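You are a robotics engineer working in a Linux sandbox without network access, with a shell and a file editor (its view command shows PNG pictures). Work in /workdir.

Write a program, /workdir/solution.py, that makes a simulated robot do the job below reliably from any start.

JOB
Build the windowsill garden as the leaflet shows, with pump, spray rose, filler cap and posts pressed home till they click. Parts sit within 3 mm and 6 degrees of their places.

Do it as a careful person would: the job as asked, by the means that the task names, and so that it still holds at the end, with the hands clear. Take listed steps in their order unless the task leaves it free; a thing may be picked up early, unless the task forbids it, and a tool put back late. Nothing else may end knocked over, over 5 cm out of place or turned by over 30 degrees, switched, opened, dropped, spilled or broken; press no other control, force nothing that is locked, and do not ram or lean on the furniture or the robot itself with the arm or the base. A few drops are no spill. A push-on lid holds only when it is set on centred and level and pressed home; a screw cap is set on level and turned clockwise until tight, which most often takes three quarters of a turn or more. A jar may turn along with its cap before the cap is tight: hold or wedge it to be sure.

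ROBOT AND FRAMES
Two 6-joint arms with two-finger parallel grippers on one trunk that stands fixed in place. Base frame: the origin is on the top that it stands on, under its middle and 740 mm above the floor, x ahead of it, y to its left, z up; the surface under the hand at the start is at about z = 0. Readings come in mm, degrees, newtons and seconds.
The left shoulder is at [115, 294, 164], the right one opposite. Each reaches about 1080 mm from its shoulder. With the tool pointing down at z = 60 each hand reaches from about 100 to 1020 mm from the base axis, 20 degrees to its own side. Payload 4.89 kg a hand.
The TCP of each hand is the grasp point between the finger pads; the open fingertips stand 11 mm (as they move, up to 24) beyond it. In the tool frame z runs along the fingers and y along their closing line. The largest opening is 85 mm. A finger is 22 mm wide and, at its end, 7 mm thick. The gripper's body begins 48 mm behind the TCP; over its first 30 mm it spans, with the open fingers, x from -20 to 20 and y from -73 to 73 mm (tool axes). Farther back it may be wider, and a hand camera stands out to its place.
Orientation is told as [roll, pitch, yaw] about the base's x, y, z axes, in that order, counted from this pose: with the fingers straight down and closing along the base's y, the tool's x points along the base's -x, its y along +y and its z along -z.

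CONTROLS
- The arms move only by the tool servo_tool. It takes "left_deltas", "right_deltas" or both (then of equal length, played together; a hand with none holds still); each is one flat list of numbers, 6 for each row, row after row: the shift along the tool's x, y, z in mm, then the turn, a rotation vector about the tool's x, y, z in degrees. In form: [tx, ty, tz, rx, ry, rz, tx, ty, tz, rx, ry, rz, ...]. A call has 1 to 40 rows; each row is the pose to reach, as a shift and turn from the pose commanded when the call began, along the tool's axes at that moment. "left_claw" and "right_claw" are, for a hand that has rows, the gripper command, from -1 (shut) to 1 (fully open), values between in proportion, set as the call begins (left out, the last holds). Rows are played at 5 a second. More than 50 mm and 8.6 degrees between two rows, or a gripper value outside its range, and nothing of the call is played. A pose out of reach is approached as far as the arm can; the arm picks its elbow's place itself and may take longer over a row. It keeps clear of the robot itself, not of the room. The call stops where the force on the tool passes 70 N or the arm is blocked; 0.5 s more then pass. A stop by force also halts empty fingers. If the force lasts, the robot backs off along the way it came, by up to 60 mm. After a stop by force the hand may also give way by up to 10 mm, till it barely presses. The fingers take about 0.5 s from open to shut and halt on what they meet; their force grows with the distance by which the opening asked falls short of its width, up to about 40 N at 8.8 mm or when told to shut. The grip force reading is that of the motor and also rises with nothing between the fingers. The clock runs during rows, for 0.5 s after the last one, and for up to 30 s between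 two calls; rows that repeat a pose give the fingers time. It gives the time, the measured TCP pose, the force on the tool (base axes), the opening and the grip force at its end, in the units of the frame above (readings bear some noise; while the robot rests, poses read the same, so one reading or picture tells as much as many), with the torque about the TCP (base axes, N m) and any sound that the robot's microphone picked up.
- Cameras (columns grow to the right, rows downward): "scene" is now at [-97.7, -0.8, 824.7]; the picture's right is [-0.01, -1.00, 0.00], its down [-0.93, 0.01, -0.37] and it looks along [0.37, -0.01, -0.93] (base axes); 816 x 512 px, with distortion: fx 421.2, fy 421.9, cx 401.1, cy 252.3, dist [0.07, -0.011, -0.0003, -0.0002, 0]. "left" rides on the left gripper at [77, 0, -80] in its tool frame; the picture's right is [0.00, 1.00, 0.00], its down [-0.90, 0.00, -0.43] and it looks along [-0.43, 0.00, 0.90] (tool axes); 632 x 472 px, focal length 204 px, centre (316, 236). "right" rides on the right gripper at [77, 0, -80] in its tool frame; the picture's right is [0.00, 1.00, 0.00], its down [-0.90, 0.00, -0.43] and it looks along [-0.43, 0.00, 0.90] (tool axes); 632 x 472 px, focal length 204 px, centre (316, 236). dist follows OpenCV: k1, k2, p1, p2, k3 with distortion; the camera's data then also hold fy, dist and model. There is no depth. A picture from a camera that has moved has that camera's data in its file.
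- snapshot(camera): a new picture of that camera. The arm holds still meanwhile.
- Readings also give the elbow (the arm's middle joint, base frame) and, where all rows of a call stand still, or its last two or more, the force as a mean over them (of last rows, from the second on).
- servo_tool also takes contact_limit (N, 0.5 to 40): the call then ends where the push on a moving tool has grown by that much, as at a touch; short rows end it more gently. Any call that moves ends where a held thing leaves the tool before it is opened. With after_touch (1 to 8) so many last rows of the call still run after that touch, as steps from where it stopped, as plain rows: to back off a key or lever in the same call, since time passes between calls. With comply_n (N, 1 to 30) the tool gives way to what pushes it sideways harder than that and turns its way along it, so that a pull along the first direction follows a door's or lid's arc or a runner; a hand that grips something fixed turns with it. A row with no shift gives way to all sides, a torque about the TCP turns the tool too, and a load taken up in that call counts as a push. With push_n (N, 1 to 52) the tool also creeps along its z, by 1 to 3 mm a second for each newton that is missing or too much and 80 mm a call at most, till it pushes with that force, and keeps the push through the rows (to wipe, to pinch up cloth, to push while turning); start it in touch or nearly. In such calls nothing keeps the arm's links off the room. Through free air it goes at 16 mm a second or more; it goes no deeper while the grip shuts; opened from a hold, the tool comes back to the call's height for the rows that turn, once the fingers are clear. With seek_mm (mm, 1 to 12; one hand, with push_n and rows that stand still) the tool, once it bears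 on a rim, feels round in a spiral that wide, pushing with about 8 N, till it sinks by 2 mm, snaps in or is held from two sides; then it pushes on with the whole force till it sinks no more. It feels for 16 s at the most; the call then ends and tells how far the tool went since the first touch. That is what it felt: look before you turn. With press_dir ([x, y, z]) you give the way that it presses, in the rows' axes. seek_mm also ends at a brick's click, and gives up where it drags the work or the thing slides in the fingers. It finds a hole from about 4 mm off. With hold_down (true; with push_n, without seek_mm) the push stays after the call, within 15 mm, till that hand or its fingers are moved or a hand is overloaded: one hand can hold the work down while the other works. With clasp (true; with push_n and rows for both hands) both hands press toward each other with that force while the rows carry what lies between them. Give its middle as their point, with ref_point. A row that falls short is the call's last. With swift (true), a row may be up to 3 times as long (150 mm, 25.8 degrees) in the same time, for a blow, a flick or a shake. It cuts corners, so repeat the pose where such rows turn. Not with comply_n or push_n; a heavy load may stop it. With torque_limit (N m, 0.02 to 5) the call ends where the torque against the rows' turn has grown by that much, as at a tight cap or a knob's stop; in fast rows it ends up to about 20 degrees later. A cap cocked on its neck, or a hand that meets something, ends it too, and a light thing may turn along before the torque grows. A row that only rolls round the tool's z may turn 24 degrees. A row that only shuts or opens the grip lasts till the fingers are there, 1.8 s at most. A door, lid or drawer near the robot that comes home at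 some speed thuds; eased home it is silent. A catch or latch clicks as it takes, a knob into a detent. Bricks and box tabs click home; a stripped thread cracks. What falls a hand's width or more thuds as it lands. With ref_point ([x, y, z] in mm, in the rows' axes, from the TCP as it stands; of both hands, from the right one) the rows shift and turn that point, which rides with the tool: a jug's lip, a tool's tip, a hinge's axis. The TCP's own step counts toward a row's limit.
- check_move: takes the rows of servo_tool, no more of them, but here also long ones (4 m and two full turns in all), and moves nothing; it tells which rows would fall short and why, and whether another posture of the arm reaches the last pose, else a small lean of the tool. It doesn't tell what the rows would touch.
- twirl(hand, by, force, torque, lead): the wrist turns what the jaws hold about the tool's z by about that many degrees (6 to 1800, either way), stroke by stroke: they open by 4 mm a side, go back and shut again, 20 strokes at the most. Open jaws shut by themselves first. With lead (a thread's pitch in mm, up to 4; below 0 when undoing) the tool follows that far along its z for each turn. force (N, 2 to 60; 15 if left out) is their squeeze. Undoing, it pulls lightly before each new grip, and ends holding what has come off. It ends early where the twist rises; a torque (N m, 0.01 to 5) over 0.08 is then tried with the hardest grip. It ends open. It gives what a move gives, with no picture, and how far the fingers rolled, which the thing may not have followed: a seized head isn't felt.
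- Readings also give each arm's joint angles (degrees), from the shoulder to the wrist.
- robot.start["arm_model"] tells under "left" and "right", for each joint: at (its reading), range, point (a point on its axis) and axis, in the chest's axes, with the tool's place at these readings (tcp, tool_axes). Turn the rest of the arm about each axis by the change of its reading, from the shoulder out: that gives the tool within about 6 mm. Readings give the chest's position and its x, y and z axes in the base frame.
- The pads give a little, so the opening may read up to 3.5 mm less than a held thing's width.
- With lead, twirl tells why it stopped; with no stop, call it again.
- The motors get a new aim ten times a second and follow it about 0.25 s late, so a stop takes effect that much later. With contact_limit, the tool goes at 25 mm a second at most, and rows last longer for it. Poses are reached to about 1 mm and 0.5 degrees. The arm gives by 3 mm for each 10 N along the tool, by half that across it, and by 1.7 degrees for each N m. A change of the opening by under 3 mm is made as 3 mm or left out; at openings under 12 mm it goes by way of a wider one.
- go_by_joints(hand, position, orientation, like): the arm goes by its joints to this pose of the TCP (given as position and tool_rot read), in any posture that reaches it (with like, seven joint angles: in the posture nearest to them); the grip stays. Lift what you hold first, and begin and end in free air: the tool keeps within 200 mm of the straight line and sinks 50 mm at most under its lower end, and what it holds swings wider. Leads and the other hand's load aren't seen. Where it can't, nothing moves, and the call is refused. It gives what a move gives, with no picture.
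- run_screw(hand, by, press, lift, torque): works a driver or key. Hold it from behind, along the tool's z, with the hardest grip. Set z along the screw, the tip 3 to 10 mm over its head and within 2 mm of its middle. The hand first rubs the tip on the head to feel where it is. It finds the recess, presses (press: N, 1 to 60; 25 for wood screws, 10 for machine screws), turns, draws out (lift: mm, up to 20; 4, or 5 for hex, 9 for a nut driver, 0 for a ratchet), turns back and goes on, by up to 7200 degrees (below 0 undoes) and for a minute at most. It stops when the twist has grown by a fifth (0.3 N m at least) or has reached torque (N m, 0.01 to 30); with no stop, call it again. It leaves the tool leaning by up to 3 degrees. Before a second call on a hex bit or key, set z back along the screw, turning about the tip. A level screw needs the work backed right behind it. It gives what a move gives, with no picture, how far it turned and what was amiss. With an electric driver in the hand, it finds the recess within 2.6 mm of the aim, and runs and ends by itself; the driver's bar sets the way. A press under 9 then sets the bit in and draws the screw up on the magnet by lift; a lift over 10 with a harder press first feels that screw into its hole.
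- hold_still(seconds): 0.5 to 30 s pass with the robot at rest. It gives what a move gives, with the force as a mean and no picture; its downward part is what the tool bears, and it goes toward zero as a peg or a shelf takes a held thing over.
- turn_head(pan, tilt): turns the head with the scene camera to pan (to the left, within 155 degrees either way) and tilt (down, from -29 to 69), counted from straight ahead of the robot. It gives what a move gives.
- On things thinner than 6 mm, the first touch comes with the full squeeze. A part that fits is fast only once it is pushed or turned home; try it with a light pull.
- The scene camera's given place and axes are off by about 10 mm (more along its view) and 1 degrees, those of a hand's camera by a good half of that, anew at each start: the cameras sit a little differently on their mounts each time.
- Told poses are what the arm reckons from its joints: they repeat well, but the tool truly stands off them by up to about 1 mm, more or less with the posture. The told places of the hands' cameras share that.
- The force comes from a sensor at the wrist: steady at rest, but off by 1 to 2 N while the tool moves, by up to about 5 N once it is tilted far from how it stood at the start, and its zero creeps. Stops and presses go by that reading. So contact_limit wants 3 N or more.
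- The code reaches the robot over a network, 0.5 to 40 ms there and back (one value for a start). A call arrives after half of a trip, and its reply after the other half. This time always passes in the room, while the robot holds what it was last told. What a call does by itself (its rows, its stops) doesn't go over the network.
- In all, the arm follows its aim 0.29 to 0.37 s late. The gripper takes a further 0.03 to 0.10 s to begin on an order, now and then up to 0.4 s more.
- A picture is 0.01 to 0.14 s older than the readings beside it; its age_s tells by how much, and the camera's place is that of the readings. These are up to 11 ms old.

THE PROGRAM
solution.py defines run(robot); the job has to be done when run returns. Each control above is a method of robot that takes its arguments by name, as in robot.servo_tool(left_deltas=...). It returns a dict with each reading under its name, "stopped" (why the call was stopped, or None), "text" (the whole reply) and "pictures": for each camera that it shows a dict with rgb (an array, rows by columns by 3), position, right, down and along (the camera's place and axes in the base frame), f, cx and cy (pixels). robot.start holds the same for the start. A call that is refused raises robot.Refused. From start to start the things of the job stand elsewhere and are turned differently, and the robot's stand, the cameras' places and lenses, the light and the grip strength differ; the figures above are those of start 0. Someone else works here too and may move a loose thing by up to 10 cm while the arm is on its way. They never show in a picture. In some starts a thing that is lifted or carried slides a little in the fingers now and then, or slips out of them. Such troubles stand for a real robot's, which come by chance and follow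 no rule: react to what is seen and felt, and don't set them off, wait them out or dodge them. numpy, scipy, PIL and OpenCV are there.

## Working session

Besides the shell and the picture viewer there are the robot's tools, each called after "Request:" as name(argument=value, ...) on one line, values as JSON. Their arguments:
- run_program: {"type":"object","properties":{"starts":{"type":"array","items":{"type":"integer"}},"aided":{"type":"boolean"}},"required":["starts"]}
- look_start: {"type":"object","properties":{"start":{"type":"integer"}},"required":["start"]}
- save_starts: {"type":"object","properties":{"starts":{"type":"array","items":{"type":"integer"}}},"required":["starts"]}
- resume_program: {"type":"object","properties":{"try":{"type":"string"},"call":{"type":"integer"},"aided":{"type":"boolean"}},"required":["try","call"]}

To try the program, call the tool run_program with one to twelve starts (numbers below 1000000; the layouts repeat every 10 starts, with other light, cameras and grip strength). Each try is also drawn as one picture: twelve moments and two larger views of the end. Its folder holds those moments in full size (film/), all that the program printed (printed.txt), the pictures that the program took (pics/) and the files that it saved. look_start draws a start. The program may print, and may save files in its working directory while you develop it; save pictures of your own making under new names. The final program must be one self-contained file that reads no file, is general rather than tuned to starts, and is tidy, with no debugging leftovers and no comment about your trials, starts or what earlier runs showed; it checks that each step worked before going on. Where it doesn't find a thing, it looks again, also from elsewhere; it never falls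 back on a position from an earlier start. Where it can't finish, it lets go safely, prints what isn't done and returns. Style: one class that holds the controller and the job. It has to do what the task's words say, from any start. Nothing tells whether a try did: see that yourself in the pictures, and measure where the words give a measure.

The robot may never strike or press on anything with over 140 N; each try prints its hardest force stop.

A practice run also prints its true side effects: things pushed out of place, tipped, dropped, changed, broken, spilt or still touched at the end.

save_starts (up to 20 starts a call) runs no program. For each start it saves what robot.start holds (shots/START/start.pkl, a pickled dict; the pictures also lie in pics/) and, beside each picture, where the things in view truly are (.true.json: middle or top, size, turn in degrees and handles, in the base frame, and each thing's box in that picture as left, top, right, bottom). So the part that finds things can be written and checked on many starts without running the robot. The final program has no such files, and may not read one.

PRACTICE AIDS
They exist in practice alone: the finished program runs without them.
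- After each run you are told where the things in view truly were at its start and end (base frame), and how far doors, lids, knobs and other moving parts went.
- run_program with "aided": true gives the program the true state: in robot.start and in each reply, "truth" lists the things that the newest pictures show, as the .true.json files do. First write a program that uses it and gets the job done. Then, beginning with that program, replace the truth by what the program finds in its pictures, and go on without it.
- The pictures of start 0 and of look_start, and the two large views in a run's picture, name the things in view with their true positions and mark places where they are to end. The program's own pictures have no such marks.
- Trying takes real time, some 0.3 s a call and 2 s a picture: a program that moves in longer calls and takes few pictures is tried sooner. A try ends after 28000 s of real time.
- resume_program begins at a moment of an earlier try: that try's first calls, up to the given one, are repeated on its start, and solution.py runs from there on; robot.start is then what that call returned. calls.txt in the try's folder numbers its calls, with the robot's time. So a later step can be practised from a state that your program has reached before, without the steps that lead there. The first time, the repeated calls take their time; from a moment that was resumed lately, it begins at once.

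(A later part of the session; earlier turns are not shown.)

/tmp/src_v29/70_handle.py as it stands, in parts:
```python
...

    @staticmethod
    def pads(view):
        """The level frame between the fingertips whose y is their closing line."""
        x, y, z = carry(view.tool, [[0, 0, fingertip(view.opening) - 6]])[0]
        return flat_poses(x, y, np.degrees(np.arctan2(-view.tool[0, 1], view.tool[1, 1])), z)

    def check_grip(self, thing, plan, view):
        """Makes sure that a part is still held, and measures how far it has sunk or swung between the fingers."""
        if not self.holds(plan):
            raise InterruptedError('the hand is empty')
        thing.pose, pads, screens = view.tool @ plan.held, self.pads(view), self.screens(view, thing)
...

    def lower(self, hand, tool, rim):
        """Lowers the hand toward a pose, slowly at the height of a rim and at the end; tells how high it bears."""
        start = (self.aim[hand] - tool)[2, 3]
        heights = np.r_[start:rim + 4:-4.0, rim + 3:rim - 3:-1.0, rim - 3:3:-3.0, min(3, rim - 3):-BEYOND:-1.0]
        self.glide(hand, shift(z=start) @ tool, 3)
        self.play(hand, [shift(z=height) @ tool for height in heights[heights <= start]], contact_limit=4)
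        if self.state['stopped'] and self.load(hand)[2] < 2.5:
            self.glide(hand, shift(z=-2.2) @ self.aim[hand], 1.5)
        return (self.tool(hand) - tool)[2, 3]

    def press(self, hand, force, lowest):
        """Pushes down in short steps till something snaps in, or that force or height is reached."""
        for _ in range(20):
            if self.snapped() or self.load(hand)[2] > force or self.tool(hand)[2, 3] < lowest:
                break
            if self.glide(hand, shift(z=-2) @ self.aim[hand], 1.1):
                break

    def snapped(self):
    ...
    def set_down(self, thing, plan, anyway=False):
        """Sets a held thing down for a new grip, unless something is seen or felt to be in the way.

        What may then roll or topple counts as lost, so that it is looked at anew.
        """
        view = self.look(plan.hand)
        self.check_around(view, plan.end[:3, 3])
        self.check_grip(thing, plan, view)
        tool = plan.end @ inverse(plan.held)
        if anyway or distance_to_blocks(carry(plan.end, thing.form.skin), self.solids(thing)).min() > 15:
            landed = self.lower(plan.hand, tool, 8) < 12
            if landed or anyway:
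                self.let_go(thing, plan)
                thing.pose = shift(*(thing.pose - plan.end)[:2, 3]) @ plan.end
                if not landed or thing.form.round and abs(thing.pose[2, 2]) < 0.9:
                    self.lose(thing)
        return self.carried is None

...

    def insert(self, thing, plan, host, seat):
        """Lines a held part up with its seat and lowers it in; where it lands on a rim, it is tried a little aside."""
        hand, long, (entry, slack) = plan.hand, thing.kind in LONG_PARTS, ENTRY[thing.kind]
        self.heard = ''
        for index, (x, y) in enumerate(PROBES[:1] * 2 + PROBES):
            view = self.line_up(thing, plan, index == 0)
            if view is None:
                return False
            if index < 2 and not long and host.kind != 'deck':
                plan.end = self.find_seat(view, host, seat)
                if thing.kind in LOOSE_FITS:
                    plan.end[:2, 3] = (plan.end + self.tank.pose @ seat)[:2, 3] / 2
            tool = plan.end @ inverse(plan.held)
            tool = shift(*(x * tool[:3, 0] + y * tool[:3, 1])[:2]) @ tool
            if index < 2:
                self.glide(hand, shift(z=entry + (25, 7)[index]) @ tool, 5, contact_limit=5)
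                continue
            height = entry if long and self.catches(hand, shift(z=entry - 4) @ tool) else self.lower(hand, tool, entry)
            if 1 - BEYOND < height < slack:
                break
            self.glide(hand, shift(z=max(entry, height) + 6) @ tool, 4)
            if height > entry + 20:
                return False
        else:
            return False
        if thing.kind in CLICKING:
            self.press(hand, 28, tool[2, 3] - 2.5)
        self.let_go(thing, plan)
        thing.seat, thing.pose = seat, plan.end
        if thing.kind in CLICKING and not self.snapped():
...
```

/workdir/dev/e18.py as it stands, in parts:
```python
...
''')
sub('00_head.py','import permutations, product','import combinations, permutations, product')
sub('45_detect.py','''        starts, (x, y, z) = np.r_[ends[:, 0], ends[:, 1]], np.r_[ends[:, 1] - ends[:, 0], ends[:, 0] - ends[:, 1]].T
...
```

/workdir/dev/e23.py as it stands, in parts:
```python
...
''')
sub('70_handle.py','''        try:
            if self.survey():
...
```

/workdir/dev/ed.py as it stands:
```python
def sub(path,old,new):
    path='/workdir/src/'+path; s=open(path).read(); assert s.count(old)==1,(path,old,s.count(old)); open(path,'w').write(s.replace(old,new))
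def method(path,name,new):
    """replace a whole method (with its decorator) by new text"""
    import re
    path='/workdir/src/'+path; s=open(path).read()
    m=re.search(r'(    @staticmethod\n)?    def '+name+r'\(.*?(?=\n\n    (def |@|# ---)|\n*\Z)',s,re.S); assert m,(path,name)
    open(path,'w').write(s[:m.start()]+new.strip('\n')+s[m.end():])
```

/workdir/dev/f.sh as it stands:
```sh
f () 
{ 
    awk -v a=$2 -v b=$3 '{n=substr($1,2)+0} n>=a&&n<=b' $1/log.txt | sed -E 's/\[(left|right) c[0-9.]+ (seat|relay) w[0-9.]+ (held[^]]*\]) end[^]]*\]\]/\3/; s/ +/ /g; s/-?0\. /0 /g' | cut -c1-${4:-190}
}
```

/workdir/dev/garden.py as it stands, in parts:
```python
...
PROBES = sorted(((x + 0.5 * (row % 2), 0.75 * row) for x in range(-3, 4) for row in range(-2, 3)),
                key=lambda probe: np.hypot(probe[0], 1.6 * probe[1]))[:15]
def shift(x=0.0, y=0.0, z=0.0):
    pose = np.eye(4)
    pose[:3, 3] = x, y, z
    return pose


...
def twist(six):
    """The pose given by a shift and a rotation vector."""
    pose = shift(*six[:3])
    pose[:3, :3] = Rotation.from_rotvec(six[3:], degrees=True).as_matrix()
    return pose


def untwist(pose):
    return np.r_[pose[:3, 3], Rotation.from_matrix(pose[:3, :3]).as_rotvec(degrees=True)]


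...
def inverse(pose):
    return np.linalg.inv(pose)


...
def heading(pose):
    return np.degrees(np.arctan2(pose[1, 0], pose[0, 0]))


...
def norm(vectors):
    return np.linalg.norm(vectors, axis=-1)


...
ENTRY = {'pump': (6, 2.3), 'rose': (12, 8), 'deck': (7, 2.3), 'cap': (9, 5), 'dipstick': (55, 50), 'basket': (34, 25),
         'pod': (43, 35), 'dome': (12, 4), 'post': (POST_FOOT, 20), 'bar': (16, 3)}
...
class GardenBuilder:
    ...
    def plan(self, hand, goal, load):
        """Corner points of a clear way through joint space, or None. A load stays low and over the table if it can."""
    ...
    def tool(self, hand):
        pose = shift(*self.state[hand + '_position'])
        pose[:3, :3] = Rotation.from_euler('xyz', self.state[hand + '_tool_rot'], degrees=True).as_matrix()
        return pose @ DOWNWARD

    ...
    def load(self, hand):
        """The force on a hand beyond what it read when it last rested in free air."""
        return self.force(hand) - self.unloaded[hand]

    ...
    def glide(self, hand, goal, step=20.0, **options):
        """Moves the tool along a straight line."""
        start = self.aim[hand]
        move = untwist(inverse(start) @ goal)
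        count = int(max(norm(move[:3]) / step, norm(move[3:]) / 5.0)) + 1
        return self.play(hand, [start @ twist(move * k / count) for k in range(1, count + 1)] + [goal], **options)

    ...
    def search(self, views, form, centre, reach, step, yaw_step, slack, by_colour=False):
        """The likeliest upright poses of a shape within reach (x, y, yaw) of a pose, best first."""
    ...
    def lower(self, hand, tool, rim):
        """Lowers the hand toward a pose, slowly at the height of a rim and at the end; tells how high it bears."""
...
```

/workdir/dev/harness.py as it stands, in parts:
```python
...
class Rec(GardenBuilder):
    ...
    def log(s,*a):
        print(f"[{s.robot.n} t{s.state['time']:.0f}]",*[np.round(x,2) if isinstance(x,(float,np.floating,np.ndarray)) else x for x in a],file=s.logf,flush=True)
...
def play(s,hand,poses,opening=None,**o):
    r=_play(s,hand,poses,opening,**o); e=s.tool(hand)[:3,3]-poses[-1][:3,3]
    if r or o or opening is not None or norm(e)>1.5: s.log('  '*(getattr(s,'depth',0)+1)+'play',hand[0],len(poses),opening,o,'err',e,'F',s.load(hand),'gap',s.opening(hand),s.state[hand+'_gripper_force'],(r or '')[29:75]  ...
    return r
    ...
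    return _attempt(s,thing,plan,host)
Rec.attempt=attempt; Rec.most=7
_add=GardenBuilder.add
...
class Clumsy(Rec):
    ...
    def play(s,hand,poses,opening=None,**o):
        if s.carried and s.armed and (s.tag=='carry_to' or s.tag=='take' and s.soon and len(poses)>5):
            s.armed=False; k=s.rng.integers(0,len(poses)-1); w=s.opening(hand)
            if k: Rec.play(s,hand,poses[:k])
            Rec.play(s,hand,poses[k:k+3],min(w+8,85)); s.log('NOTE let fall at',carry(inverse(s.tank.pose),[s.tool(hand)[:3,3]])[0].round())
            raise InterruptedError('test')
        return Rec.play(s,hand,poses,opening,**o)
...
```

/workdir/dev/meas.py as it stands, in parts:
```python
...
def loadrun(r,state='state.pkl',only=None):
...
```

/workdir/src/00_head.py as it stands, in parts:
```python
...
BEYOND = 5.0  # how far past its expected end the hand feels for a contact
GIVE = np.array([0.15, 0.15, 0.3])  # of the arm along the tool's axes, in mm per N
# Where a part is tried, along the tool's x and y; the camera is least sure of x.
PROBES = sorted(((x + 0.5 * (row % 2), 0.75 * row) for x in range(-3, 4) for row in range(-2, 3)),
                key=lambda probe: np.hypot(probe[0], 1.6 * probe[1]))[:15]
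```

```bash
cd /workdir/runs; . ../dev/f.sh; f 029_start110 155 264 190 | grep -v "play l [0-9]* None {} " | cut -c1-190; cd ../dev; cat t62.py
```

```text
[156 t436] fit pump (v38 v39) moved [-0.13 0.07 0 ] [ 0 0 -0.08] sup 0.78
[156 t436] fit pump (v39) moved [-0.12 0.07 0 ] [ 0 0 -0.08] sup 0.73
[156 t436] confirm <pump [470.7 418.2 0 ]> (v38 v39) -> True
[158 t438] play l 3 22 {} err [-0.66 -0.32 0.67] F [ 1.07 0.76 -0.17] gap 32.0 42.6 
[160 t439] fit pump (v40) moved [0.05 0.17 0 ] [ 0 0 -0.03] sup 0.66
[160 t439] note_grip <pump [470.5 417.8 0 ]> held[ 0.4 0.2 -34.2 0 0 0 ] v40 -> None
[162 t443] take <pump [470.5 417.8 0 ]> held[ 0.4 0.2 -34.2 0 0 0 ] -> True
[163 t449] carry_to <pump [470.5 417.8 0 ]> held[ 0.4 0.2 -34.2 0 0 0 ] -> True
[165 t450] check_grip v41 [0.7 0.7]
[165 t450] fit tank (v41) moved [ 0.33 0.35 -0.48] [0 0 0.04] sup 0.87
[165 t450] register v41 True -> True
[165 t450] fit (v41) moved [0.09 0.09 0 ] [ 0 0 -0.] sup 0.87
[165 t450] find_seat v41 <tank [321.9 91.5 -0.5]> [ 0 0 6. 0 0 180.] -> [321.97 91.58 5.52 0 0 40.61]
[166 t452] play l 10 None {'contact_limit': 5} err [0.05 0.12 0.08] F [ 0.13 -0.27 -0.18] gap 32.0 42.4 
[168 t454] check_grip v42 [0.7 0.7]
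[168 t454] fit tank (v42) moved [ 0.62 0.36 -0.37] [ 0 0 -0.12] sup 0.79
[168 t454] register v42 False -> True
[168 t454] fit (v42) moved [0.44 0.43 0 ] [ 0 0 -0.] sup 0.8
[168 t454] find_seat v42 <tank [321.9 91.5 -0.5]> [ 0 0 6. 0 0 180.] -> [322.32 91.92 5.52 0 0 40.61]
[169 t455] play l 5 None {'contact_limit': 5} err [ 0.3 -0.31 0.18] F [ 0.54 0.35 -0.24] gap 32.0 42.4 
[171 t456] check_grip v43 [0.7 0.7]
[171 t456] fit tank (v43) moved [ 0.17 -0.29 -0.43] [ 0 0 -0.07] sup 0.76
[171 t456] register v43 False -> True
[173 t460] play l 15 None {'contact_limit': 4} err [-0.3 0.19 10.58] F [-0.25 -0.16 1.52] gap 32.0 42.5 the force on the tool changed by as much as w 
[174 t461] lower left [ 322.1 91.51 39.72 62.51 -168.8 0 ] 6 -> 6.48
[177 t463] check_grip v44 [0.7 0.7]
[177 t463] fit tank (v44) moved [ 0.18 -0.2 -0.5 ] [ 0 0 -0.15] sup 0.76
[177 t463] register v44 False -> True
[179 t466] play l 15 None {'contact_limit': 4} err [ 0.04 -0.46 10.28] F [-0.8 0.55 2.17] gap 32.0 42.6 the force on the tool changed by as much as w 
[180 t467] lower left [ 322.86 92.16 39.72 62.51 -168.8 0 ] 6 -> 6.18
[183 t470] check_grip v45 [0.65 0.65]
[183 t470] fit tank (v45) moved [ 0.05 -0.03 -0.51] [ 0 0 -0.06] sup 0.74
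[183 t470] register v45 False -> True
[185 t473] play l 15 None {'contact_limit': 4} err [ 0.86 -0.16 10.48] F [ 0.48 -0.25 1.99] gap 32.0 42.8 the force on the tool changed by as much as w 
[186 t474] lower left [ 321.34 90.86 39.72 62.51 -168.8 0 ] 6 -> 6.18
[189 t477] check_grip v46 [0.67 0.67]
[189 t477] fit tank (v46) moved [ 0.29 0.11 -0.44] [ 0 0 -0.09] sup 0.77
[189 t477] register v46 False -> True
[191 t480] play l 15 None {'contact_limit': 4} err [ 0.34 -0.37 10.28] F [-0.51 0.28 1.18] gap 32.0 42.6 the force on the tool changed by as much as w 
[192 t481] lower left [ 322.96 91.27 39.72 62.51 -168.8 0 ] 6 -> 6.28
[195 t483] check_grip v47 [0.64 0.64]
[195 t483] fit tank (v47) moved [ 0.08 0.15 -0.21] [ 0 0 -0.15] sup 0.76
[195 t483] register v47 False -> True
[197 t486] play l 15 None {'contact_limit': 4} err [ 0.01 0 10.18] F [ 0.11 -0.6 1.78] gap 32.0 42.8 the force on the tool changed by as much as w 
[198 t488] lower left [ 321.99 92.4 39.72 62.51 -168.8 0 ] 6 -> 6.08
[201 t490] check_grip v48 [0.67 0.67]
[201 t490] fit tank (v48) moved [ 0.24 0.14 -0.52] [ 0 0 -0.14] sup 0.76
[201 t490] register v48 False -> True
[203 t493] play l 15 None {'contact_limit': 4} err [ 0.29 0.29 10.18] F [-0.9 0.02 1.22] gap 32.0 42.5 the force on the tool changed by as much as w 
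[204 t494] lower left [ 322.21 90.61 39.72 62.51 -168.8 0 ] 6 -> 6.08
[207 t497] check_grip v49 [0.68 0.68]
[207 t497] fit tank (v49) moved [ 0.84 0.3 -0.46] [ 0 0 -0.16] sup 0.76
[207 t497] register v49 False -> True
[209 t500] play l 15 None {'contact_limit': 4} err [-0.13 0.05 10.28] F [-0.58 0.21 1.16] gap 32.0 42.7 the force on the tool changed by as much as w 
[210 t501] lower left [ 321.23 91.75 39.72 62.51 -168.8 0 ] 6 -> 6.18
[213 t504] check_grip v50 [0.68 0.68]
[213 t504] fit tank (v50) moved [ 0.79 0.51 -0.44] [ 0 0 -0.06] sup 0.76
[213 t504] register v50 False -> True
[215 t507] play l 15 None {'contact_limit': 4} err [ 0.78 -0.12 10.28] F [-0.23 0.13 0.14] gap 32.0 42.8 the force on the tool changed by as much as w 
[216 t508] lower left [ 323.72 91.92 39.72 62.51 -168.8 0 ] 6 -> 6.18
[219 t511] check_grip v51 [0.69 0.69]
[219 t511] fit tank (v51) moved [ 0.2 -0.09 -0.32] [ 0 0 -0.08] sup 0.78
[219 t511] register v51 False -> True
[221 t514] play l 15 None {'contact_limit': 4} err [ 0.35 0.24 10.28] F [ 0.04 -0.13 0.07] gap 32.0 42.3 the force on the tool changed by as much as w 
[222 t515] lower left [ 322.75 93.06 39.72 62.51 -168.8 0 ] 6 -> 6.18
[225 t518] check_grip v52 [0.62 0.62]
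[225 t518] fit tank (v52) moved [ 0.07 -0.14 -0.39] [ 0 0 -0.06] sup 0.75
[225 t518] register v52 False -> True
[227 t521] play l 15 None {'contact_limit': 4} err [-0.25 -0.66 10.28] F [0.18 0.47 1.35] gap 32.0 42.6 the force on the tool changed by as much as w 
[228 t522] lower left [ 321.45 89.96 39.72 62.51 -168.8 0 ] 6 -> 4.28
[231 t525] check_grip v53 [0.7 0.7]
[231 t525] fit tank (v53) moved [ 0.46 0.01 -0.39] [ 0 0 -0.19] sup 0.74
[231 t525] register v53 False -> True
[233 t528] play l 15 None {'contact_limit': 4} err [0.13 0.7 9.58] F [-0.07 -1.27 1.11] gap 32.0 42.6 the force on the tool changed by as much as w 
[234 t529] lower left [ 320.47 91.1 39.72 62.51 -168.8 0 ] 6 -> 4.38
[237 t532] check_grip v54 [0.67 0.67]
[237 t532] fit tank (v54) moved [ 0.53 0.24 -0.54] [ 0 0 -0.1] sup 0.76
[237 t532] register v54 False -> True
[239 t535] play l 15 None {'contact_limit': 4} err [-0.51 -0.01 9.98] F [ 0.04 -1.13 1.65] gap 32.0 42.3 the force on the tool changed by as much as w 
[240 t536] lower left [ 323.61 92.81 39.72 62.51 -168.8 0 ] 6 -> 5.88
[243 t539] check_grip v55 [0.67 0.67]
[243 t539] fit tank (v55) moved [ 0.16 -0.1 -0.44] [ 0 0 -0.13] sup 0.76
[243 t539] register v55 False -> True
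[245 t542] play l 15 None {'contact_limit': 4} err [ 0.12 -0.81 10.38] F [0.42 1.15 1.75] gap 32.0 42.8 the force on the tool changed by as much as w 
[246 t543] lower left [ 320.58 90.21 39.72 62.51 -168.8 0 ] 6 -> 4.08
[249 t546] check_grip v56 [0.64 0.64]
[249 t546] fit tank (v56) moved [ 0.33 0.25 -0.35] [ 0 0 -0.08] sup 0.78
[249 t546] register v56 False -> True
[251 t549] play l 15 None {'contact_limit': 4} err [-0.17 0.33 9.98] F [0.13 0.4 1.39] gap 32.0 42.7 the force on the tool changed by as much as w 
[252 t550] lower left [ 323.07 90.37 39.72 62.51 -168.8 0 ] 6 -> 5.88
[255 t553] check_grip v57 [0.7 0.7]
[255 t553] fit tank (v57) moved [ 0.55 0.2 -0.3 ] [ 0 0 -0.07] sup 0.77
[255 t553] register v57 False -> True
[257 t556] play l 15 None {'contact_limit': 4} err [ 0.68 -0.35 10.08] F [-1.02 -0.1 1.38] gap 32.0 42.3 the force on the tool changed by as much as w 
[258 t557] lower left [ 321.12 92.65 39.72 62.51 -168.8 0 ] 6 -> 5.98
[259 t558] insert <pump [322.8 91. 17.9]> held[ 0.4 0.2 -34.2 0 0 0 ] <tank [321.9 91.5 -0.5]> [ 0 0 6. 0 0 180.] -> False
[260 t561] put_back <pump [322.8 91. 17.9]> held[ 0.4 0.2 -34.2 0 0 0 ] -> RAISED
[260 t561] lose <pump [320.8 93.2 0 ]> -> None
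[262 t564] play l 3 85.0 {} err [-0.78 0.38 -0.2 ] F [-0.12 0.25 0.14] gap 85.2 0.0 
[262 t564] recover left -> None
[262 t564] in_seats () pump -> ()
[262 t564] find_small arr(45555, 3) (pump) True 0.00 -> ()
from meas import *
g,V=loadrun(sys.argv[1],only=lambda v:False); kind=sys.argv[2]; a,b=map(int,sys.argv[3:5])
for v in V:
    T=[t for t in v.truth or [] if t['name'].split()[-1]==kind]
    if a<=v.call<=b and v.tag=='insert' and T:
        tank=[p for k,p in v.things if k=='tank'][0]; t=min(T,key=lambda t:norm(t['centre']-v.tool[:3,3]))
        print(v.index,'true in tank',carry(inverse(tank),[t['centre']])[0].round(1),'tcp',carry(inverse(tank),[v.tool[:3,3]])[0].round(1),'yaw',round(wrap(t['yaw']-heading(tank)),1),'tilt',t['tilt'],'tank',tank[:3,3].round(1),round(heading(tank),1))
```

```bash
cd /workdir/dev; export OMP_NUM_THREADS=1; python3 t62.py 029_start110 pump 160 260; grep -A6 "^# 260 " ../runs/029_start110/replies.txt | cut -c1-400 | head; python3 - <<'EOF'
from meas import *
g,V=loadrun('029_start110',only=lambda v:False)
for v in V:
    if v.index in (34,38,39,40,41,42,43,57):
        print(v.index,v.tool[:3,3].round(1),[(t['name'],t['centre'],t['yaw'],t['tilt'],t.get('foot_top_z')) for t in v.truth or [] if 'pump' in t['name'] or 'tank' in t['name']])
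print({h:untwist(m).round(2) for h,m in g.mount.items()})
EOF
cat t53.py
```

```text
41 true in tank [ -1.7   0.3 101. ] tcp [ -0.4   0.6 114.9] yaw -179.6 tilt 1 tank [321.5  91.1   0. ] -139.4
42 true in tank [-0.4 -0.3 57.5] tcp [ 0.2  0.1 71.4] yaw -179.6 tilt 1 tank [321.9  91.5  -0.5] -139.4
43 true in tank [-1.2  0.3 39.5] tcp [-0.2  0.6 53.4] yaw 179.4 tilt 0 tank [321.9  91.5  -0.5] -139.4
44 true in tank [-0.4 -0.3 39.5] tcp [-0.2 -0.5 53.1] yaw -179.6 tilt 1 tank [321.9  91.5  -0.5] -139.4
45 true in tank [-1.8 -0.4 39.5] tcp [-1.2  0.1 53.3] yaw -179.6 tilt 1 tank [321.9  91.5  -0.5] -139.4
46 true in tank [-0.4 -0.3 38.5] tcp [ 1.  -0.2 53. ] yaw 179.4 tilt 1 tank [321.9  91.5  -0.5] -139.4
47 true in tank [-1.2  0.3 38.5] tcp [-0.5  0.4 53.1] yaw -179.6 tilt 1 tank [321.9  91.5  -0.5] -139.4
48 true in tank [-1.1 -1.1 39.5] tcp [-0.7 -0.8 53. ] yaw -179.6 tilt 0 tank [321.9  91.5  -0.5] -139.4
49 true in tank [-0.5  1.1 38.5] tcp [ 0.9  1.2 52.7] yaw 179.4 tilt 0 tank [321.9  91.5  -0.5] -139.4
50 true in tank [-0.3 -1.7 38.5] tcp [ 0.5 -0.9 52.3] yaw -179.6 tilt 1 tank [321.9  91.5  -0.5] -139.4
51 true in tank [-1.2  0.3 37.5] tcp [-1.2  0.3 51.6] yaw -179.6 tilt 0 tank [321.9  91.5  -0.5] -139.4
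52 true in tank [-2.5 -1.2 38.5] tcp [-2.  -0.5 51.9] yaw 179.4 tilt 1 tank [321.9  91.5  -0.5] -139.4
53 true in tank [ 1.  -0.2 38.5] tcp [ 1.9  0.7 52.8] yaw 179.4 tilt 1 tank [321.9  91.5  -0.5] -139.4
54 true in tank [ 1.  -0.2 38.5] tcp [ 1.3 -0.1 52.9] yaw 179.4 tilt 1 tank [321.9  91.5  -0.5] -139.4
55 true in tank [-3.2 -0.5 38.5] tcp [-2.4  0.1 52.5] yaw 179.4 tilt 0 tank [321.9  91.5  -0.5] -139.4
56 true in tank [ 1.  -0.2 38.5] tcp [ 1.6 -0.1 52.4] yaw 179.4 tilt 1 tank [321.9  91.5  -0.5] -139.4
57 true in tank [-0.5  1.1 38.5] tcp [ 0.   1.1 52.6] yaw 179.4 tilt 0 tank [321.9  91.5  -0.5] -139.4
# 260 servo_tool {'left_deltas': (12, [0.0, -0.0, -81.0, 0.0, 0.0, -0.0])} 
 time: 560.8
left_position: [320.8, 93.2, 122.1]
left_tool_rot: [0.0, 0.1, 40.4]
left_ft_force: [-0.2, 0.7, -0.7]
left_ft_torque: [-0.08, -0.06, -0.03]
left_finger_gap: 22.4
34 [383.8 661.1  33.1] [('small pump', [384.0, 661.0, 20.0], 60.0, 0, [0.0, 40.0])]
38 [470.9 417.9 128.7] [('small pump', [471.0, 418.0, 20.0], -33.0, 0, [0.0, 40.0])]
39 [471.3 417.9  33.2] [('small pump', [471.0, 418.0, 20.0], -33.0, 0, [0.0, 40.0])]
40 [470.  417.9  34.2] [('small pump', [471.0, 417.0, 20.0], -33.0, 1, [0.0, 40.0])]
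41 [322.2  90.9 114.9] [('small pump', [323.0, 92.0, 101.0], 41.0, 1, [81.0, 121.0])]
42 [321.8  91.3  70.9] [('small pump', [322.0, 92.0, 57.0], 41.0, 1, [37.0, 77.0])]
43 [322.4  91.2  52.9] [('small pump', [323.0, 92.0, 39.0], 40.0, 0, [19.0, 59.0])]
57 [322.6  90.6  52.1] [('small pump', [323.0, 91.0, 38.0], 40.0, 0, [18.0, 59.0])]
{'left': array([ 1.35, -1.35, -6.81, -0.34,  0.08,  0.57]), 'right': array([-0.15, -3.41, -5.62,  0.44, -0.07,  0.14])}
from meas import *
# usage: scale cols run:call[,call..] ...  -> upper 2/3 of pictures
sc=float(sys.argv[1]); cols=int(sys.argv[2]); ims=[]
for a in sys.argv[3:]:
    run,cs=a.split(':'); g,V=loadrun(run,only=lambda v:False); want=[int(c[1:]) if c[0]=='v' else min(V,key=lambda v:abs(v.call-int(c))).index for c in cs.split(',')]
    g,V=loadrun(run,only=lambda v:v.index in want)
    for k in want:
        v=V[k]; im=((v.rgb[:340,:,::-1]/255.)**0.8*255).astype(np.uint8)[::-1,::-1]; im=cv2.resize(im,None,fx=sc,fy=sc,interpolation=cv2.INTER_AREA)
        cv2.putText(im,f'{run[-2:]}:{v.call} v{k}',(5,20),0,0.55,(0,255,255),2); ims.append(im)
sheet(ims,cols)
```

```bash
cd /workdir/dev; export OMP_NUM_THREADS=1; cat > t78.py <<'EOF'
"""where the part really went in, in tool axes, relative to: pose before register, after register, find_seat 1, find_seat 2"""
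from meas import *
import re
def arr(s): return np.array(s.split(),float)
for kind in sys.argv[1:]:
  R=[]
  for p in sorted(glob.glob('/workdir/runs/02[035789]_*')+glob.glob('/workdir/runs/03*')):
    if not os.path.exists(p+'/log.txt'): continue
    L=open(p+'/log.txt').read().split('\n'); cur=None
    for l in L:
        m=re.search(r'note_grip <(\w+) \[([^]]*)\]> \[(\w+) c\S+ seat w\S+ held\[([^]]*)\]',l)
        if m: cur=dict(kind=m.group(1),p=arr(m.group(2)),held=arr(m.group(4)),fs=[],n=0,hand=m.group(3))
        if not cur or cur['kind']!=kind: continue
        m=re.search(r'fit (tank|deck) \S+ moved \[([^]]*)\]',l)
        if m: cur.setdefault('reg',arr(m.group(2)))
        m=re.search(r'fit \(\S+ moved \[([^]]*)\]',l)
        if m: cur['fs'].append(arr(m.group(1)))
        m=re.search(r"contact_limit': 4} err \[([^]]*)\]",l)
        if m: err=arr(m.group(1))
        m=re.search(r' lower \w+ \[([^]]*)\] \S+ -> (\S+)',l)
        if m:
            T=twist(arr(m.group(1))); cur.setdefault('T',T); cur['n']+=1
            if float(m.group(2))<ENTRY[kind][1] and len(cur['fs'])>=2:
                A=cur['T'][:2,:2]; d2=(T[:2,3]+err[:2]-cur['T'][:2,3]); dr=d2+cur['fs'][1][:2]; d1=dr-cur['fs'][0][:2]; d0=dr+cur['reg'][:2]
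                row=np.array([d0@A,dr@A,d1@A,d2@A]).T.ravel(); R.append(row)
                if kind=='pump': print(p[-3:],cur['hand'][0],cur['n'],'z',cur['p'][2],'regz',cur['reg'][2],row.round(1))
                cur=None
        if cur and (' insert ' in l or 'recover' in l): cur=None
  R=np.array(R); print(kind,len(R),'mean',R.mean(0).round(2),'rms',np.sqrt((R**2).mean(0)).round(2))
EOF
python3 t78.py pump rose post
```

```text
Traceback (most recent call last):
  File "/workdir/dev/t78.py", line 8, in <module>
    if not os.path.exists(p+'/log.txt'): continue
           ^^
NameError: name 'os' is not defined. Did you forget to import 'os'?
```

```bash
cd /workdir/dev; export OMP_NUM_THREADS=1; sed -i 's/^import re$/import re,os/' t78.py; python3 t78.py pump rose post
```

```text
t31 r 2 z -0.1 regz -0.06 [-1.3 -0.8 -0.8 -0.8 -0.6 -0.3 -0.3 -0.3]
t34 l 1 z -1.1 regz -0.02 [-1.8 -0.1 -0.1 -0.1 -0.1 -0.1 -0.1 -0.1]
t38 r 1 z -0.3 regz 0.73 [-0.8 -0.4 -0.4 -0.4 -0.3 -0.2 -0.2 -0.2]
t51 r 1 z -0.2 regz -0.3 [-0.8 -0.6 -0.6 -0.4 -0.2 -0.2 -0.2 -0.2]
t52 l 2 z -1.3 regz 0.02 [-0.4 -0.6 -0.7 -0.6  0.   0.1  0.1 -0. ]
t55 l 2 z -0.2 regz -0.02 [-1.6 -1.2 -1.2 -1.1  0.1 -0.1 -0.3 -0.1]
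t56 l 1 z -0.6 regz -0.25 [-0.2  0.1  0.1  0.   0.1  0.1 -0.1 -0.1]
t57 l 2 z -0.8 regz 0.69 [-1.9 -1.1 -1.4 -1.2  0.4  0.3  0.2  0.1]
t59 r 12 z -0.5 regz 0.49 [-2.2 -1.6 -1.6 -1.7 -0.4 -0.1 -0.1  0.2]
t90 l 1 z 0.1 regz -0.15 [-0.4 -0.1 -0.  -0.2 -0.1  0.   0.   0.2]
t91 r 1 z 0.4 regz -0.17 [-1.  -0.6 -0.6 -0.3 -0.3  0.   0.2  0. ]
t92 l 1 z -0.2 regz 0.39 [-0.9 -0.2 -0.2  0.   0.   0.1 -0.2  0.2]
t93 r 1 z 0.1 regz -0.12 [-0.7 -0.5 -0.5 -0.3  0.4  0.3  0.3  0.2]
t94 l 2 z 0.7 regz 0.11 [-2.1 -1.3 -1.9 -2.   0.6  0.1  0.2  0.2]
t95 r 1 z -0.3 regz -0.29 [-0.1  0.4  0.4  0.6 -0.3  0.3  0.3  0.3]
101 r 2 z -0.4 regz 0.04 [-1.  -0.7 -0.7 -1.   0.2  0.3  0.3  0.4]
104 r 1 z -0.2 regz -0.57 [-0.6 -0.2 -0.2 -0.3  0.   0.4  0.2  0.5]
106 l 1 z -0.4 regz -0.3 [-0.4 -0.7 -0.7 -0.4 -0.1  0.5  0.4  0.2]
107 l 1 z -0.2 regz 0.44 [-0.8 -0.5 -0.7 -0.2 -0.4 -0.1 -0.2 -0.2]
109 l 2 z -0.3 regz -0.59 [-1.5 -1.1 -1.1 -1.  -0.2  0.3  0.1  0.1]
112 l 2 z 0.0 regz 0.14 [-2.2 -1.  -1.  -0.9 -1.4 -0.7 -0.5 -0.6]
113 r 1 z 0.0 regz -0.23 [-0.8 -0.6 -0.5 -0.5  0.1  0.3  0.3  0.2]
115 r 1 z 0.0 regz -0.46 [-0.8 -0.9 -0.9 -0.6  0.2 -0.4 -0.4 -0.3]
118 r 1 z 0.0 regz -0.01 [-0.8 -0.6 -0.5 -0.3  0.6 -0.   0.2 -0.1]
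pump 24 mean [-1.04 -0.62 -0.67 -0.56 -0.07  0.04  0.    0.02] rms [1.21 0.78 0.86 0.79 0.43 0.28 0.26 0.24]
rose 24 mean [-0.53 -0.44 -0.36 -0.2  -0.26 -0.16  0.02  0.03] rms [0.79 0.69 0.66 0.58 0.68 0.45 0.27 0.26]
post 51 mean [-0.38 -0.23 -0.22 -0.18  0.06  0.06  0.01 -0.02] rms [0.95 0.85 0.84 0.51 0.8  0.7  0.45 0.35]
```

```bash
cd /workdir/dev; export OMP_NUM_THREADS=1; python3 - <<'EOF'
from meas import *
for run in ['027_start90','029_start110','027_start92','029_start112','027_start93','029_start113']:
    g,V=loadrun(run,only=lambda v:False); S={}
    for v in V:
        for t in v.truth or []:
            if t['name'].split()[-1] in('pump','tank','rose') : S.setdefault((t['name'][:12],tuple(t['centre']),t['yaw']),[]).append(v.index)
    tank=g.tank.pose
    print(run,'tank believed first',[(p[:2,3].round(1),round(heading(p),1)) for k,p in V[26].things if k=='tank'],[(k,len(n)) for k,n in S.items() if norm(np.array(k[1][:2])-tank[:2,3])<5 and (k[1][2]<28 or 'pump' not in k[0] and k[1][2]<50)])
EOF
cat t24.py
```

```text
027_start90 tank believed first [(array([321.8,  91.5]), np.float64(40.6))] [(('small pump', (322.0, 91.0, 26.0), -140.0), 143), (('spray rose', (322.0, 91.0, 47.0), 72.0), 13)]
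029_start110 tank believed first [(array([321.5,  91.1]), np.float64(-139.4))] []
027_start92 tank believed first [(array([303. ,  57.4]), np.float64(38.4))] [(('small pump', (303.0, 57.0, 26.0), 38.0), 3), (('small pump', (302.0, 58.0, 26.0), 38.0), 3), (('spray rose', (302.0, 58.0, 47.0), 110.0), 144)]
029_start112 tank believed first [(array([302.7,  57.8]), np.float64(38.5))] [(('small pump', (303.0, 57.0, 26.0), -141.0), 34), (('spray rose', (303.0, 57.0, 47.0), 110.0), 101)]
027_start93 tank believed first [(array([ 539.5, -140.5]), np.float64(-1.1))] [(('small pump', (555.0, -120.0, 26.0), -11.0), 28)]
029_start113 tank believed first [(array([ 538.9, -140.6]), np.float64(178.9))] [(('small pump', (540.0, -140.0, 26.0), 179.0), 154), (('small pump', (539.0, -140.0, 26.0), 179.0), 1)]
from meas import *
# usage: run calls...  -> whole pictures (rotated) with believed outlines of given kinds
run=sys.argv[1]; kinds=sys.argv[2].split(','); calls=list(map(int,sys.argv[3:]))
g,V=loadrun(run,only=lambda v:False); want=[min(V,key=lambda v:abs(v.call-c)).index for c in calls]
g,V=loadrun(run,only=lambda v:v.index in want); ims=[]
for k in want:
    v=V[k]; im=((v.rgb[:,:,::-1]/255.)**0.8*255).astype(np.uint8).copy()
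    for kind,p in v.things:
        if kind in kinds:
            for a in g.project(v,carry(p,g.outline(SHAPES[kind],carry(inverse(p),[g.camera(v)[:3,3]])[0])[:,:3])): cv2.circle(im,tuple(np.clip(a*8,-1e5,1e5).astype(int)),5,(0,0,255),-1,cv2.LINE_AA,3)
    cv2.putText(im,str(v.call),(5,20),0,0.7,(0,255,255),2); ims.append(im)
sheet(ims,2)
```

```bash
cd /workdir/runs; show(){ for c in ${@:2}; do grep -A4 "^# $c " $1/replies.txt | grep -E "position|force" | tr '\n' ' '; echo " $c"; done; }; show 029_start110 172 173 174 221 222 227 228 233 234 245 246; python3 - <<'EOF'
import re,glob,numpy as np
# every lower(): stop height, final height, final force
for p in sorted(glob.glob('/workdir/runs/02[789]_*')):
    try: R=open(p+'/replies.txt').read()
    except: continue
    rep={int(m.group(1)):m.group(2) for m in re.finditer(r'^# (\d+) (.*?)(?=^# |\Z)',R,re.S|re.M)}
    kind=None; out=[]
    for l in open(p+'/log.txt'):
        m=re.search(r'STEP \d+ (\w+)',l)
        if m: kind=m.group(1)
        m=re.search(r'^\[(\d+) .* lower (\w+) \[([^]]*)\] (\S+) -> (\S+)',l)
        if m:
            n=int(m.group(1)); h=m.group(2); g=lambda n,w: np.array(re.search(h+'_'+w+r': \[([^]]*)\]',rep[n]).group(1).split(','),float)
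            if 'contact_limit' not in rep[n].split('\n')[0]:
                dz=g(n,'position')[2]-g(n-1,'position')[2]
                if dz<-1.2: out.append(f"{kind} h{float(m.group(5)):.1f} dz{dz:.1f} F{g(n,'ft_force')[2]-g(n-2,'ft_force')[2]:.1f}")
    print(p[-3:],'; '.join(out))
EOF
```

```text
left_position: [321.5, 91.4, 52.8] left_ft_force: [0.7, 0.5, -0.1]  172
left_position: [321.8, 91.7, 46.3] left_ft_force: [0.3, 0.2, 1.0]  173
left_position: [321.7, 91.6, 46.2] left_ft_force: [-1.2, 0.7, 6.1]  174
left_position: [323.1, 93.3, 46.0] left_ft_force: [0.3, 0.4, -0.2]  221
left_position: [323.0, 93.2, 45.9] left_ft_force: [-1.3, 1.3, 4.9]  222
left_position: [321.2, 89.3, 46.0] left_ft_force: [0.3, 0.9, 0.2]  227
left_position: [321.3, 89.6, 44.0] left_ft_force: [0.7, 1.4, 0.0]  228
left_position: [320.6, 91.8, 45.3] left_ft_force: [-0.2, -0.4, -0.4]  233
left_position: [320.7, 91.8, 44.1] left_ft_force: [0.0, 0.5, -0.2]  234
left_position: [320.7, 89.4, 46.1] left_ft_force: [0.3, 0.9, 0.5]  245
left_position: [320.8, 90.6, 43.8] left_ft_force: [0.4, 0.0, -0.3]  246
t90 cap h7.2 dz-2.0 F-0.6; cap h7.3 dz-2.0 F0.6; cap h7.4 dz-1.8 F0.0; cap h7.4 dz-2.0 F1.2; cap h7.0 dz-2.1 F0.1; cap h7.1 dz-2.3 F0.3
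t91 rose h8.3 dz-2.4 F0.2; rose h9.1 dz-1.3 F2.0; bar h46.0 dz-2.0 F1.1; bar h80.8 dz-2.1 F-0.8
t92 dome h7.8 dz-2.3 F0.2; dome h7.7 dz-2.3 F0.7; post h28.4 dz-2.5 F0.2; post h26.4 dz-2.3 F0.2
t93 
t94 pump h3.8 dz-1.7 F0.2; pump h4.2 dz-1.6 F0.8; rose h6.6 dz-2.4 F-0.5
t95 dipstick h50.5 dz-2.1 F-0.3
101 rose h8.0 dz-1.7 F0.8
104 dome h11.2 dz-2.3 F-0.5
106 post h21.1 dz-2.1 F-0.2
107 
109 pump h4.4 dz-1.7 F-0.2; rose h9.1 dz-1.3 F0.7
110 pump h4.3 dz-2.0 F1.9; pump h4.1 dz-2.3 F1.1
112 
113 
115 
118 
```

```bash
cd /workdir/runs; cat > ../dev/t79.py <<'EOF'
import re,glob,sys,numpy as np
# every lower(): final height, last dz, final force
from collections import defaultdict
A=defaultdict(list)
for p in sorted(glob.glob('/workdir/runs/'+sys.argv[1])):
    try: R=open(p+'/replies.txt').read()
    except: continue
    rep={int(m.group(1)):m.group(2) for m in re.finditer(r'^# (\d+) (.*?)(?=^# |\Z)',R,re.S|re.M)}
    kind=None
    for l in open(p+'/log.txt'):
        m=re.search(r'STEP \d+ (\w+)',l)
        if m: kind=m.group(1)
        m=re.search(r'^\[(\d+) .* lower (\w+) \[([^]]*)\] (\S+) -> (\S+)',l)
        if m:
            n=int(m.group(1)); h=m.group(2); g=lambda n,w: np.array(re.search(h+'_'+w+r': \[([^]]*)\]',rep[n]).group(1).split(','),float)
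            k=n
            while k not in rep or 'hold_still' not in rep[k].split('\n')[0]: k-=1
            F=lambda n: g(n,'mean force')[2] if h+'_mean force' in rep[n] else g(n,'ft_force')[2]
            if 'contact_limit' not in rep[n].split('\n')[0]:
                A[kind].append((float(m.group(5)),g(n,'position')[2]-g(n-1,'position')[2],F(n)-F(k)))
for k,a in A.items():
    a=np.array(a); print(k,len(a),'F pct',np.percentile(a[:,2],[5,25,50,95]).round(1),'low:',' '.join(f'h{h:.1f}/{d:.1f}/F{f:.1f}' for h,d,f in a if f<3.3))
EOF
python3 ../dev/t79.py '02[789]_*'
```

```text
pump 111 F pct [2.  5.3 6.  7.4] low: h3.8/-1.7/F0.2 h4.2/-1.6/F0.5 h1.0/0.0/F2.6 h4.4/-1.7/F-0.1 h4.3/-2.0/F1.1 h4.4/-1.2/F1.3 h4.1/-2.3/F0.9
rose 30 F pct [0.2 4.3 5.1 5.9] low: h8.3/-2.4/F-0.0 h9.1/-1.3/F2.0 h6.6/-2.4/F-0.0 h8.0/-1.7/F1.1 h9.1/-1.3/F0.5
deck 15 F pct [3.2 4.  6.  7. ] low: h-0.6/-0.2/F3.2 h-0.7/-0.4/F3.1
cap 21 F pct [0.3 1.1 4.9 6.2] low: h7.2/-2.0/F-0.3 h7.3/-2.0/F0.5 h7.4/-1.8/F0.5 h7.4/-2.0/F1.1 h7.0/-2.1/F0.3 h7.1/-2.3/F0.4 h0.9/-0.1/F3.2
dipstick 17 F pct [3.3 4.9 5.1 6. ] low: h50.5/-2.1/F-0.1
basket 66 F pct [4.1 4.6 4.9 6. ] low: 
pod 77 F pct [4.1 4.5 5.1 6.1] low: 
dome 73 F pct [3.7 4.6 5.2 6.2] low: h7.8/-2.3/F0.9 h7.7/-2.3/F1.0 h11.2/-2.3/F0.0
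post 32 F pct [-0.1  4.4  5.2  6.1] low: h28.4/-2.5/F-0.2 h26.4/-2.3/F0.0 h21.1/-2.1/F-0.2
bar 17 F pct [0.2 4.8 6.2 6.9] low: h46.0/-2.0/F0.9 h80.8/-2.1/F-2.8
```

```bash
cd /workdir/dev; export OMP_NUM_THREADS=1; cat > t80.py <<'EOF'
from garden import *
rng=np.random.default_rng(0)
GRID=np.array(list(product(np.arange(-3,3.1,0.25),np.arange(-2,2.1,0.25))))
def adaptive(T,sx=1.3,sy=0.6,w=0.7,k=0.8,use=True):
    T=np.array(T).reshape(-1,3)
    chance=-0.5*((GRID/[sx,sy])**2).sum(1)
    for x,y,h in T:
        near=np.exp(-(norm(GRID-[x,y])/w)**2)
        chance+=np.log(1-k*near)
        if use and h<T[:,2].max()-1.2: chance-=0.5*(norm(GRID-[x,y])/use)**2
    return GRID[chance.argmax()]
def sim(f,tiers,N=1500,bx=1.0,by=0.35,half=0.55):
    n=[]
    for _ in range(N):
        b=rng.normal([-0.4,0],[bx,by]); T=[]
        for i in range(15):
            p=f(T)+rng.normal(0,0.42,2); d=np.abs(p-b)
            if (d<half).all(): n.append(i+1); break
            T.append([*(p+rng.normal(0,0.25,2)),6-2.2*(tiers and d[0]<half)])
        else: n.append(30)
    n=np.array(n); return f'mean {n.mean():.2f} fail {np.mean(n==30):.3f}'
for tiers in (1,0):
    print('fixed',sim(lambda T:np.array(PROBES[len(T)]),tiers))
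    for a in [dict(use=False),dict(use=1.0),dict(use=1.5),dict(use=1.5,sy=0.4),dict(use=1.5,sy=0.4,sx=1.6),dict(use=1.0,sy=0.4,sx=1.6,k=0.7),dict(use=False,sy=0.4,sx=1.6),dict(use=False,sy=0.3,sx=1.3,k=0.7)]:
        print(a,sim(lambda T:adaptive(T,**a),tiers))
    P=[(0,0),(-1,0),(1,0),(-0.5,0),(-2,0),(0.5,0),(-1.5,0),(2,0),(0,0.7),(0,-0.7),(1.5,0),(-2.5,0),(-1,0.7),(-1,-0.7),(1,0.5)]
    print('line',sim(lambda T:np.array(P[len(T)]),tiers))
EOF
python3 t80.py
```

```text
fixed mean 8.12 fail 0.161
{'use': False} mean 5.87 fail 0.062
{'use': 1.0} mean 5.12 fail 0.042
{'use': 1.5} mean 4.88 fail 0.038
{'use': 1.5, 'sy': 0.4} mean 4.92 fail 0.035
{'use': 1.5, 'sy': 0.4, 'sx': 1.6} mean 4.81 fail 0.027
{'use': 1.0, 'sy': 0.4, 'sx': 1.6, 'k': 0.7} mean 4.68 fail 0.031
{'use': False, 'sy': 0.4, 'sx': 1.6} mean 6.10 fail 0.075
{'use': False, 'sy': 0.3, 'sx': 1.3, 'k': 0.7} mean 5.81 fail 0.070
line mean 5.88 fail 0.067
fixed mean 8.25 fail 0.168
{'use': False} mean 5.60 fail 0.062
{'use': 1.0} mean 6.05 fail 0.076
{'use': 1.5} mean 5.68 fail 0.057
{'use': 1.5, 'sy': 0.4} mean 5.48 fail 0.055
{'use': 1.5, 'sy': 0.4, 'sx': 1.6} mean 5.91 fail 0.068
{'use': 1.0, 'sy': 0.4, 'sx': 1.6, 'k': 0.7} mean 5.52 fail 0.058
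{'use': False, 'sy': 0.4, 'sx': 1.6} mean 5.82 fail 0.070
{'use': False, 'sy': 0.3, 'sx': 1.3, 'k': 0.7} mean 5.75 fail 0.067
line mean 6.34 fail 0.085
```

```bash
cd /workdir/dev && export OMP_NUM_THREADS=1 && cat > /tmp/e3.py <<'EOF'
from ed import *
sub('00_head.py','''# Where a part is tried, along the tool's x and y; the camera is least sure of x.
PROBES = sorted(((x + 0.5 * (row % 2), 0.75 * row) for x in range(-3, 4) for row in range(-2, 3)),
                key=lambda probe: np.hypot(probe[0], 1.6 * probe[1]))[:15]''','''# Where a part may be tried, across and along the fingers' closing line, and how far the camera may err in each.
PROBES, DOUBT = np.array(list(product(range(-12, 13), range(-8, 9)))) / 4, np.array([1.4, 0.5])''')
method('70_handle.py','lower','''
    def lower(self, hand, tool, rim):
        """Lowers the hand toward a pose, slowly at the height of a rim and at the end; tells how high it bears.

        What only brushes the rim and slips past it is lowered on.
        """
        self.glide(hand, shift(z=(self.aim[hand] - tool)[2, 3]) @ tool, 3)
        for _ in range(4):
            start = (self.aim[hand] - tool)[2, 3]
            heights = np.r_[start:rim + 4:-4.0, rim + 3:rim - 3:-1.0, rim - 3:3:-3.0, min(3, rim - 3):-BEYOND:-1.0] - start
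            if not self.play(hand, [shift(z=height) @ self.aim[hand] for height in heights[heights <= 0]], contact_limit=4):
                break
            if self.load(hand)[2] < BEARING:
                self.glide(hand, shift(z=-2.2) @ self.aim[hand], 1.5)
            if self.load(hand)[2] >= BEARING:
                break
        return (self.tool(hand) - tool)[2, 3]
''')
sub('00_head.py','''GIVE = np''','''BEARING = 2.5  # the force from which the hand counts as bearing on something
GIVE = np''')
sub('70_handle.py','''    def insert(self, thing, plan, host, seat):''','''    @staticmethod
    def next_probe(touches):
        """The likeliest place of a seat: not where a part has landed on its rim, but near where it got deeper."""
        chance, highest = -norm(PROBES / DOUBT) ** 2 / 2, max([height for _, height in touches], default=0)
        for place, height in touches:
            squared = norm(PROBES - place) ** 2
            chance += np.log(1 - 0.8 * np.exp(-2 * squared)) - squared / 4.5 * (0 < height < highest - 1.2)
        return PROBES[chance.argmax()]

    def insert(self, thing, plan, host, seat):''')
sub('70_handle.py','''        self.heard = ''
        for index, (x, y) in enumerate(PROBES[:1] * 2 + PROBES):
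''','''        self.heard, touches = '', []
        for index in range(17):
''')
sub('70_handle.py','''            tool = plan.end @ inverse(plan.held)
            tool = shift(*(x * tool[:3, 0] + y * tool[:3, 1])[:2]) @ tool
''','''            centred, axes = plan.end @ inverse(plan.held), self.pads(view)[:2, :2]
            tool = shift(*axes @ self.next_probe(touches)) @ centred
''')
sub('70_handle.py','''                break
            self.glide(hand, shift(z=max(entry, height) + 6) @ tool, 4)''','''                break
            touches.append(((self.tool(hand) - centred)[:2, 3] @ axes, height))
            self.glide(hand, shift(z=max(entry, height) + 6) @ tool, 4)''')
EOF
PYTHONPATH=. python3 /tmp/e3.py; ./build.sh; sed -i 's/Rec.most=7/Rec.most=14/' harness.py; cd ../runs; python3 ../dev/brief.py 029_start112 029_start118 | cut -c1-330
```

```text
2053 dev/garden.py
== 029_start112
survey find_workplace=T find_large(holder)=<.......... <found bar [  -8. -181.   16.] tilt0 true[-7.0, -181.0, 8.0]t0> find_large(bar)=<..... hunt(rose)
[82 t222] 0 pump: take(L 36.5r)=False lose(pump) take(L 40.4r)=False...~.~~ <found pump [190. -40.   9.] tilt123> hunt(pump) seek lose(pump) drag..... <found pump [220. 470.  15.] tilt90 true[228.0, 471.0, 16.0]t90> hunt(pump) seek take(L 24.1r) 0.80 take(L 6.8s) 5.76 1.36 SNAP press28(21) | -2,-0 z6
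[187 t565] 1 rose: take(L 3.1s) 1.63 SNAP press28(9)
[218 t608] 2 deck: take(L 3.0s) -0.6 ver.84 | -1,-0 z61
[257 t667] 3 cap: take(L 4.0s) 0.53 SNAP press28(14)
[289 t712] 4 dipstick: take(L 5.4s) 0.12 ver.81 | -2,-43 z18
[321 t755] 5 basket: take(L 5.0s) -0.0 ver.75 | -100,-32 z39
[353 t801] 6 basket: take(R 5.3s) -0.4 ver.87 | -99,32 z39
[386 t852] 7 basket: take(R 7.9s) -0.7 ver.83 | 97,-34 z39
[418 t899] 8 basket: take(R 8.3s) -0.1 ver.72 | 98,32 z39
[451 t944] 9 pod: take(R 4.8s) 1.13 ver.91 | -99,-33 z42
[484 t990] 10 pod: take(R 4.4s) 0.59 ver.91 | -98,32 z42
[516 t1034] 11 pod: take(R 4.8s) -0.2 ver.93 | 97,-33 z42
[548 t1077] 12 pod: take(L 5.1s) -0.4 ver.91 | 98,32 z42
[581 t1125] 13 dome: take(L 3.2s) 0.78 ver.75 | -98,-33 z73
[613 t1167] 14 dome: take(R 5.4s) 1.79 ver.72 | -97,33 z73
[646 t1215] 15 dome: take(R 5.9s) 0.52 ver.79 | 98,-34 z73
[679 t1262] 16 dome: take(R 7.7s) 0.39 ver.77 | 99,33 z73
[712 t1318] 17 post: take(R 2.5s) -0.5 SNAP press28(13)
[744 t1361] 18 post: take(R 2.3s) 0.69 SNAP press28(14)
[777 t1411] 19 bar: take(R 15.4r) 0.36 take(L 3.5s) 0.15 ver.82 | -2,-0 z172
== 029_start118
survey find_workplace=T find_large(holder)=<.............. <found bar [ -95. -122.   16.] tilt0 true[-93.0, -121.0, 8.0]t0> find_large(bar)=<.......... hunt(rose)
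[115 t431] 0 pump: take(R 29.0r) -0.1 take(R 20.1r) -1.5 take(R 3.2s) 1.81 SNAP press28(24) | -0,2 z6
[198 t588] 1 rose: take(R 3.0s) 10.4 10.8 1.63 SNAP press28(15)
[242 t647] 2 deck: take(L 3.5s) 0.84 ver.82 | -1,1 z61
[282 t710] 3 cap: take(L 3.7s) 0.85 SNAP press28(17)
[315 t755] 4 dipstick: take(L 4.9s) 0.83 ver.79 | -1,-44 z18
[347 t798] 5 basket: take(L 4.8s) 0.48 ver.62 | -99,-34 z39
[379 t845] 6 basket: take(L 4.6s) 0.54 ver.66 | -98,32 z39
[411 t890] 7 basket: take(L 5.0s) 0.25 ver.66 | 98,-33 z39
[443 t934] 8 basket: take(R 5.6s) 0.61 ver.89 | 97,34 z39
[476 t984] 9 pod: take(R 3.9s) 1.24 ver.89 | -98,-33 z42
[508 t1028] 10 pod: take(R 4.5s) 0.95 ver.91 | -99,34 z42
[540 t1073] 11 pod: take(R 4.2s) 2.05 ver.83 | 97,-33 z42
[572 t1118] 12 pod: take(L 6.3s) -0.3 ver.89 | 97,32 z42
[605 t1171] 13 dome: take(L 3.0s) 1.28 ver.82 | -99,-34 z73
[637 t1218] 14 dome: take(L 4.1s) 0.47 ver.84 | -99,33 z73
[669 t1266] 15 dome: take(R 10.9s) 1.87 ver.76 | 96,-33 z73
[702 t1325] 16 dome: !reach !reach take(R 18.9r)=False !reach !reach take(R 19.2r)=False !reach !reach take(R 19.4r)=False take(R 21.1r) -0.8 take(R 6.1s) 0.24 ver.73 | 97,33 z73
[771 t1448] 17 post: take(R 2.6s) 0.46 SNAP press28(17)
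[804 t1498] 18 post: take(R 3.5s) 1.46 SNAP press28(19)
[837 t1545] 19 bar: take(R 7.1s) 0.14 ver.91 | -1,0 z172
```

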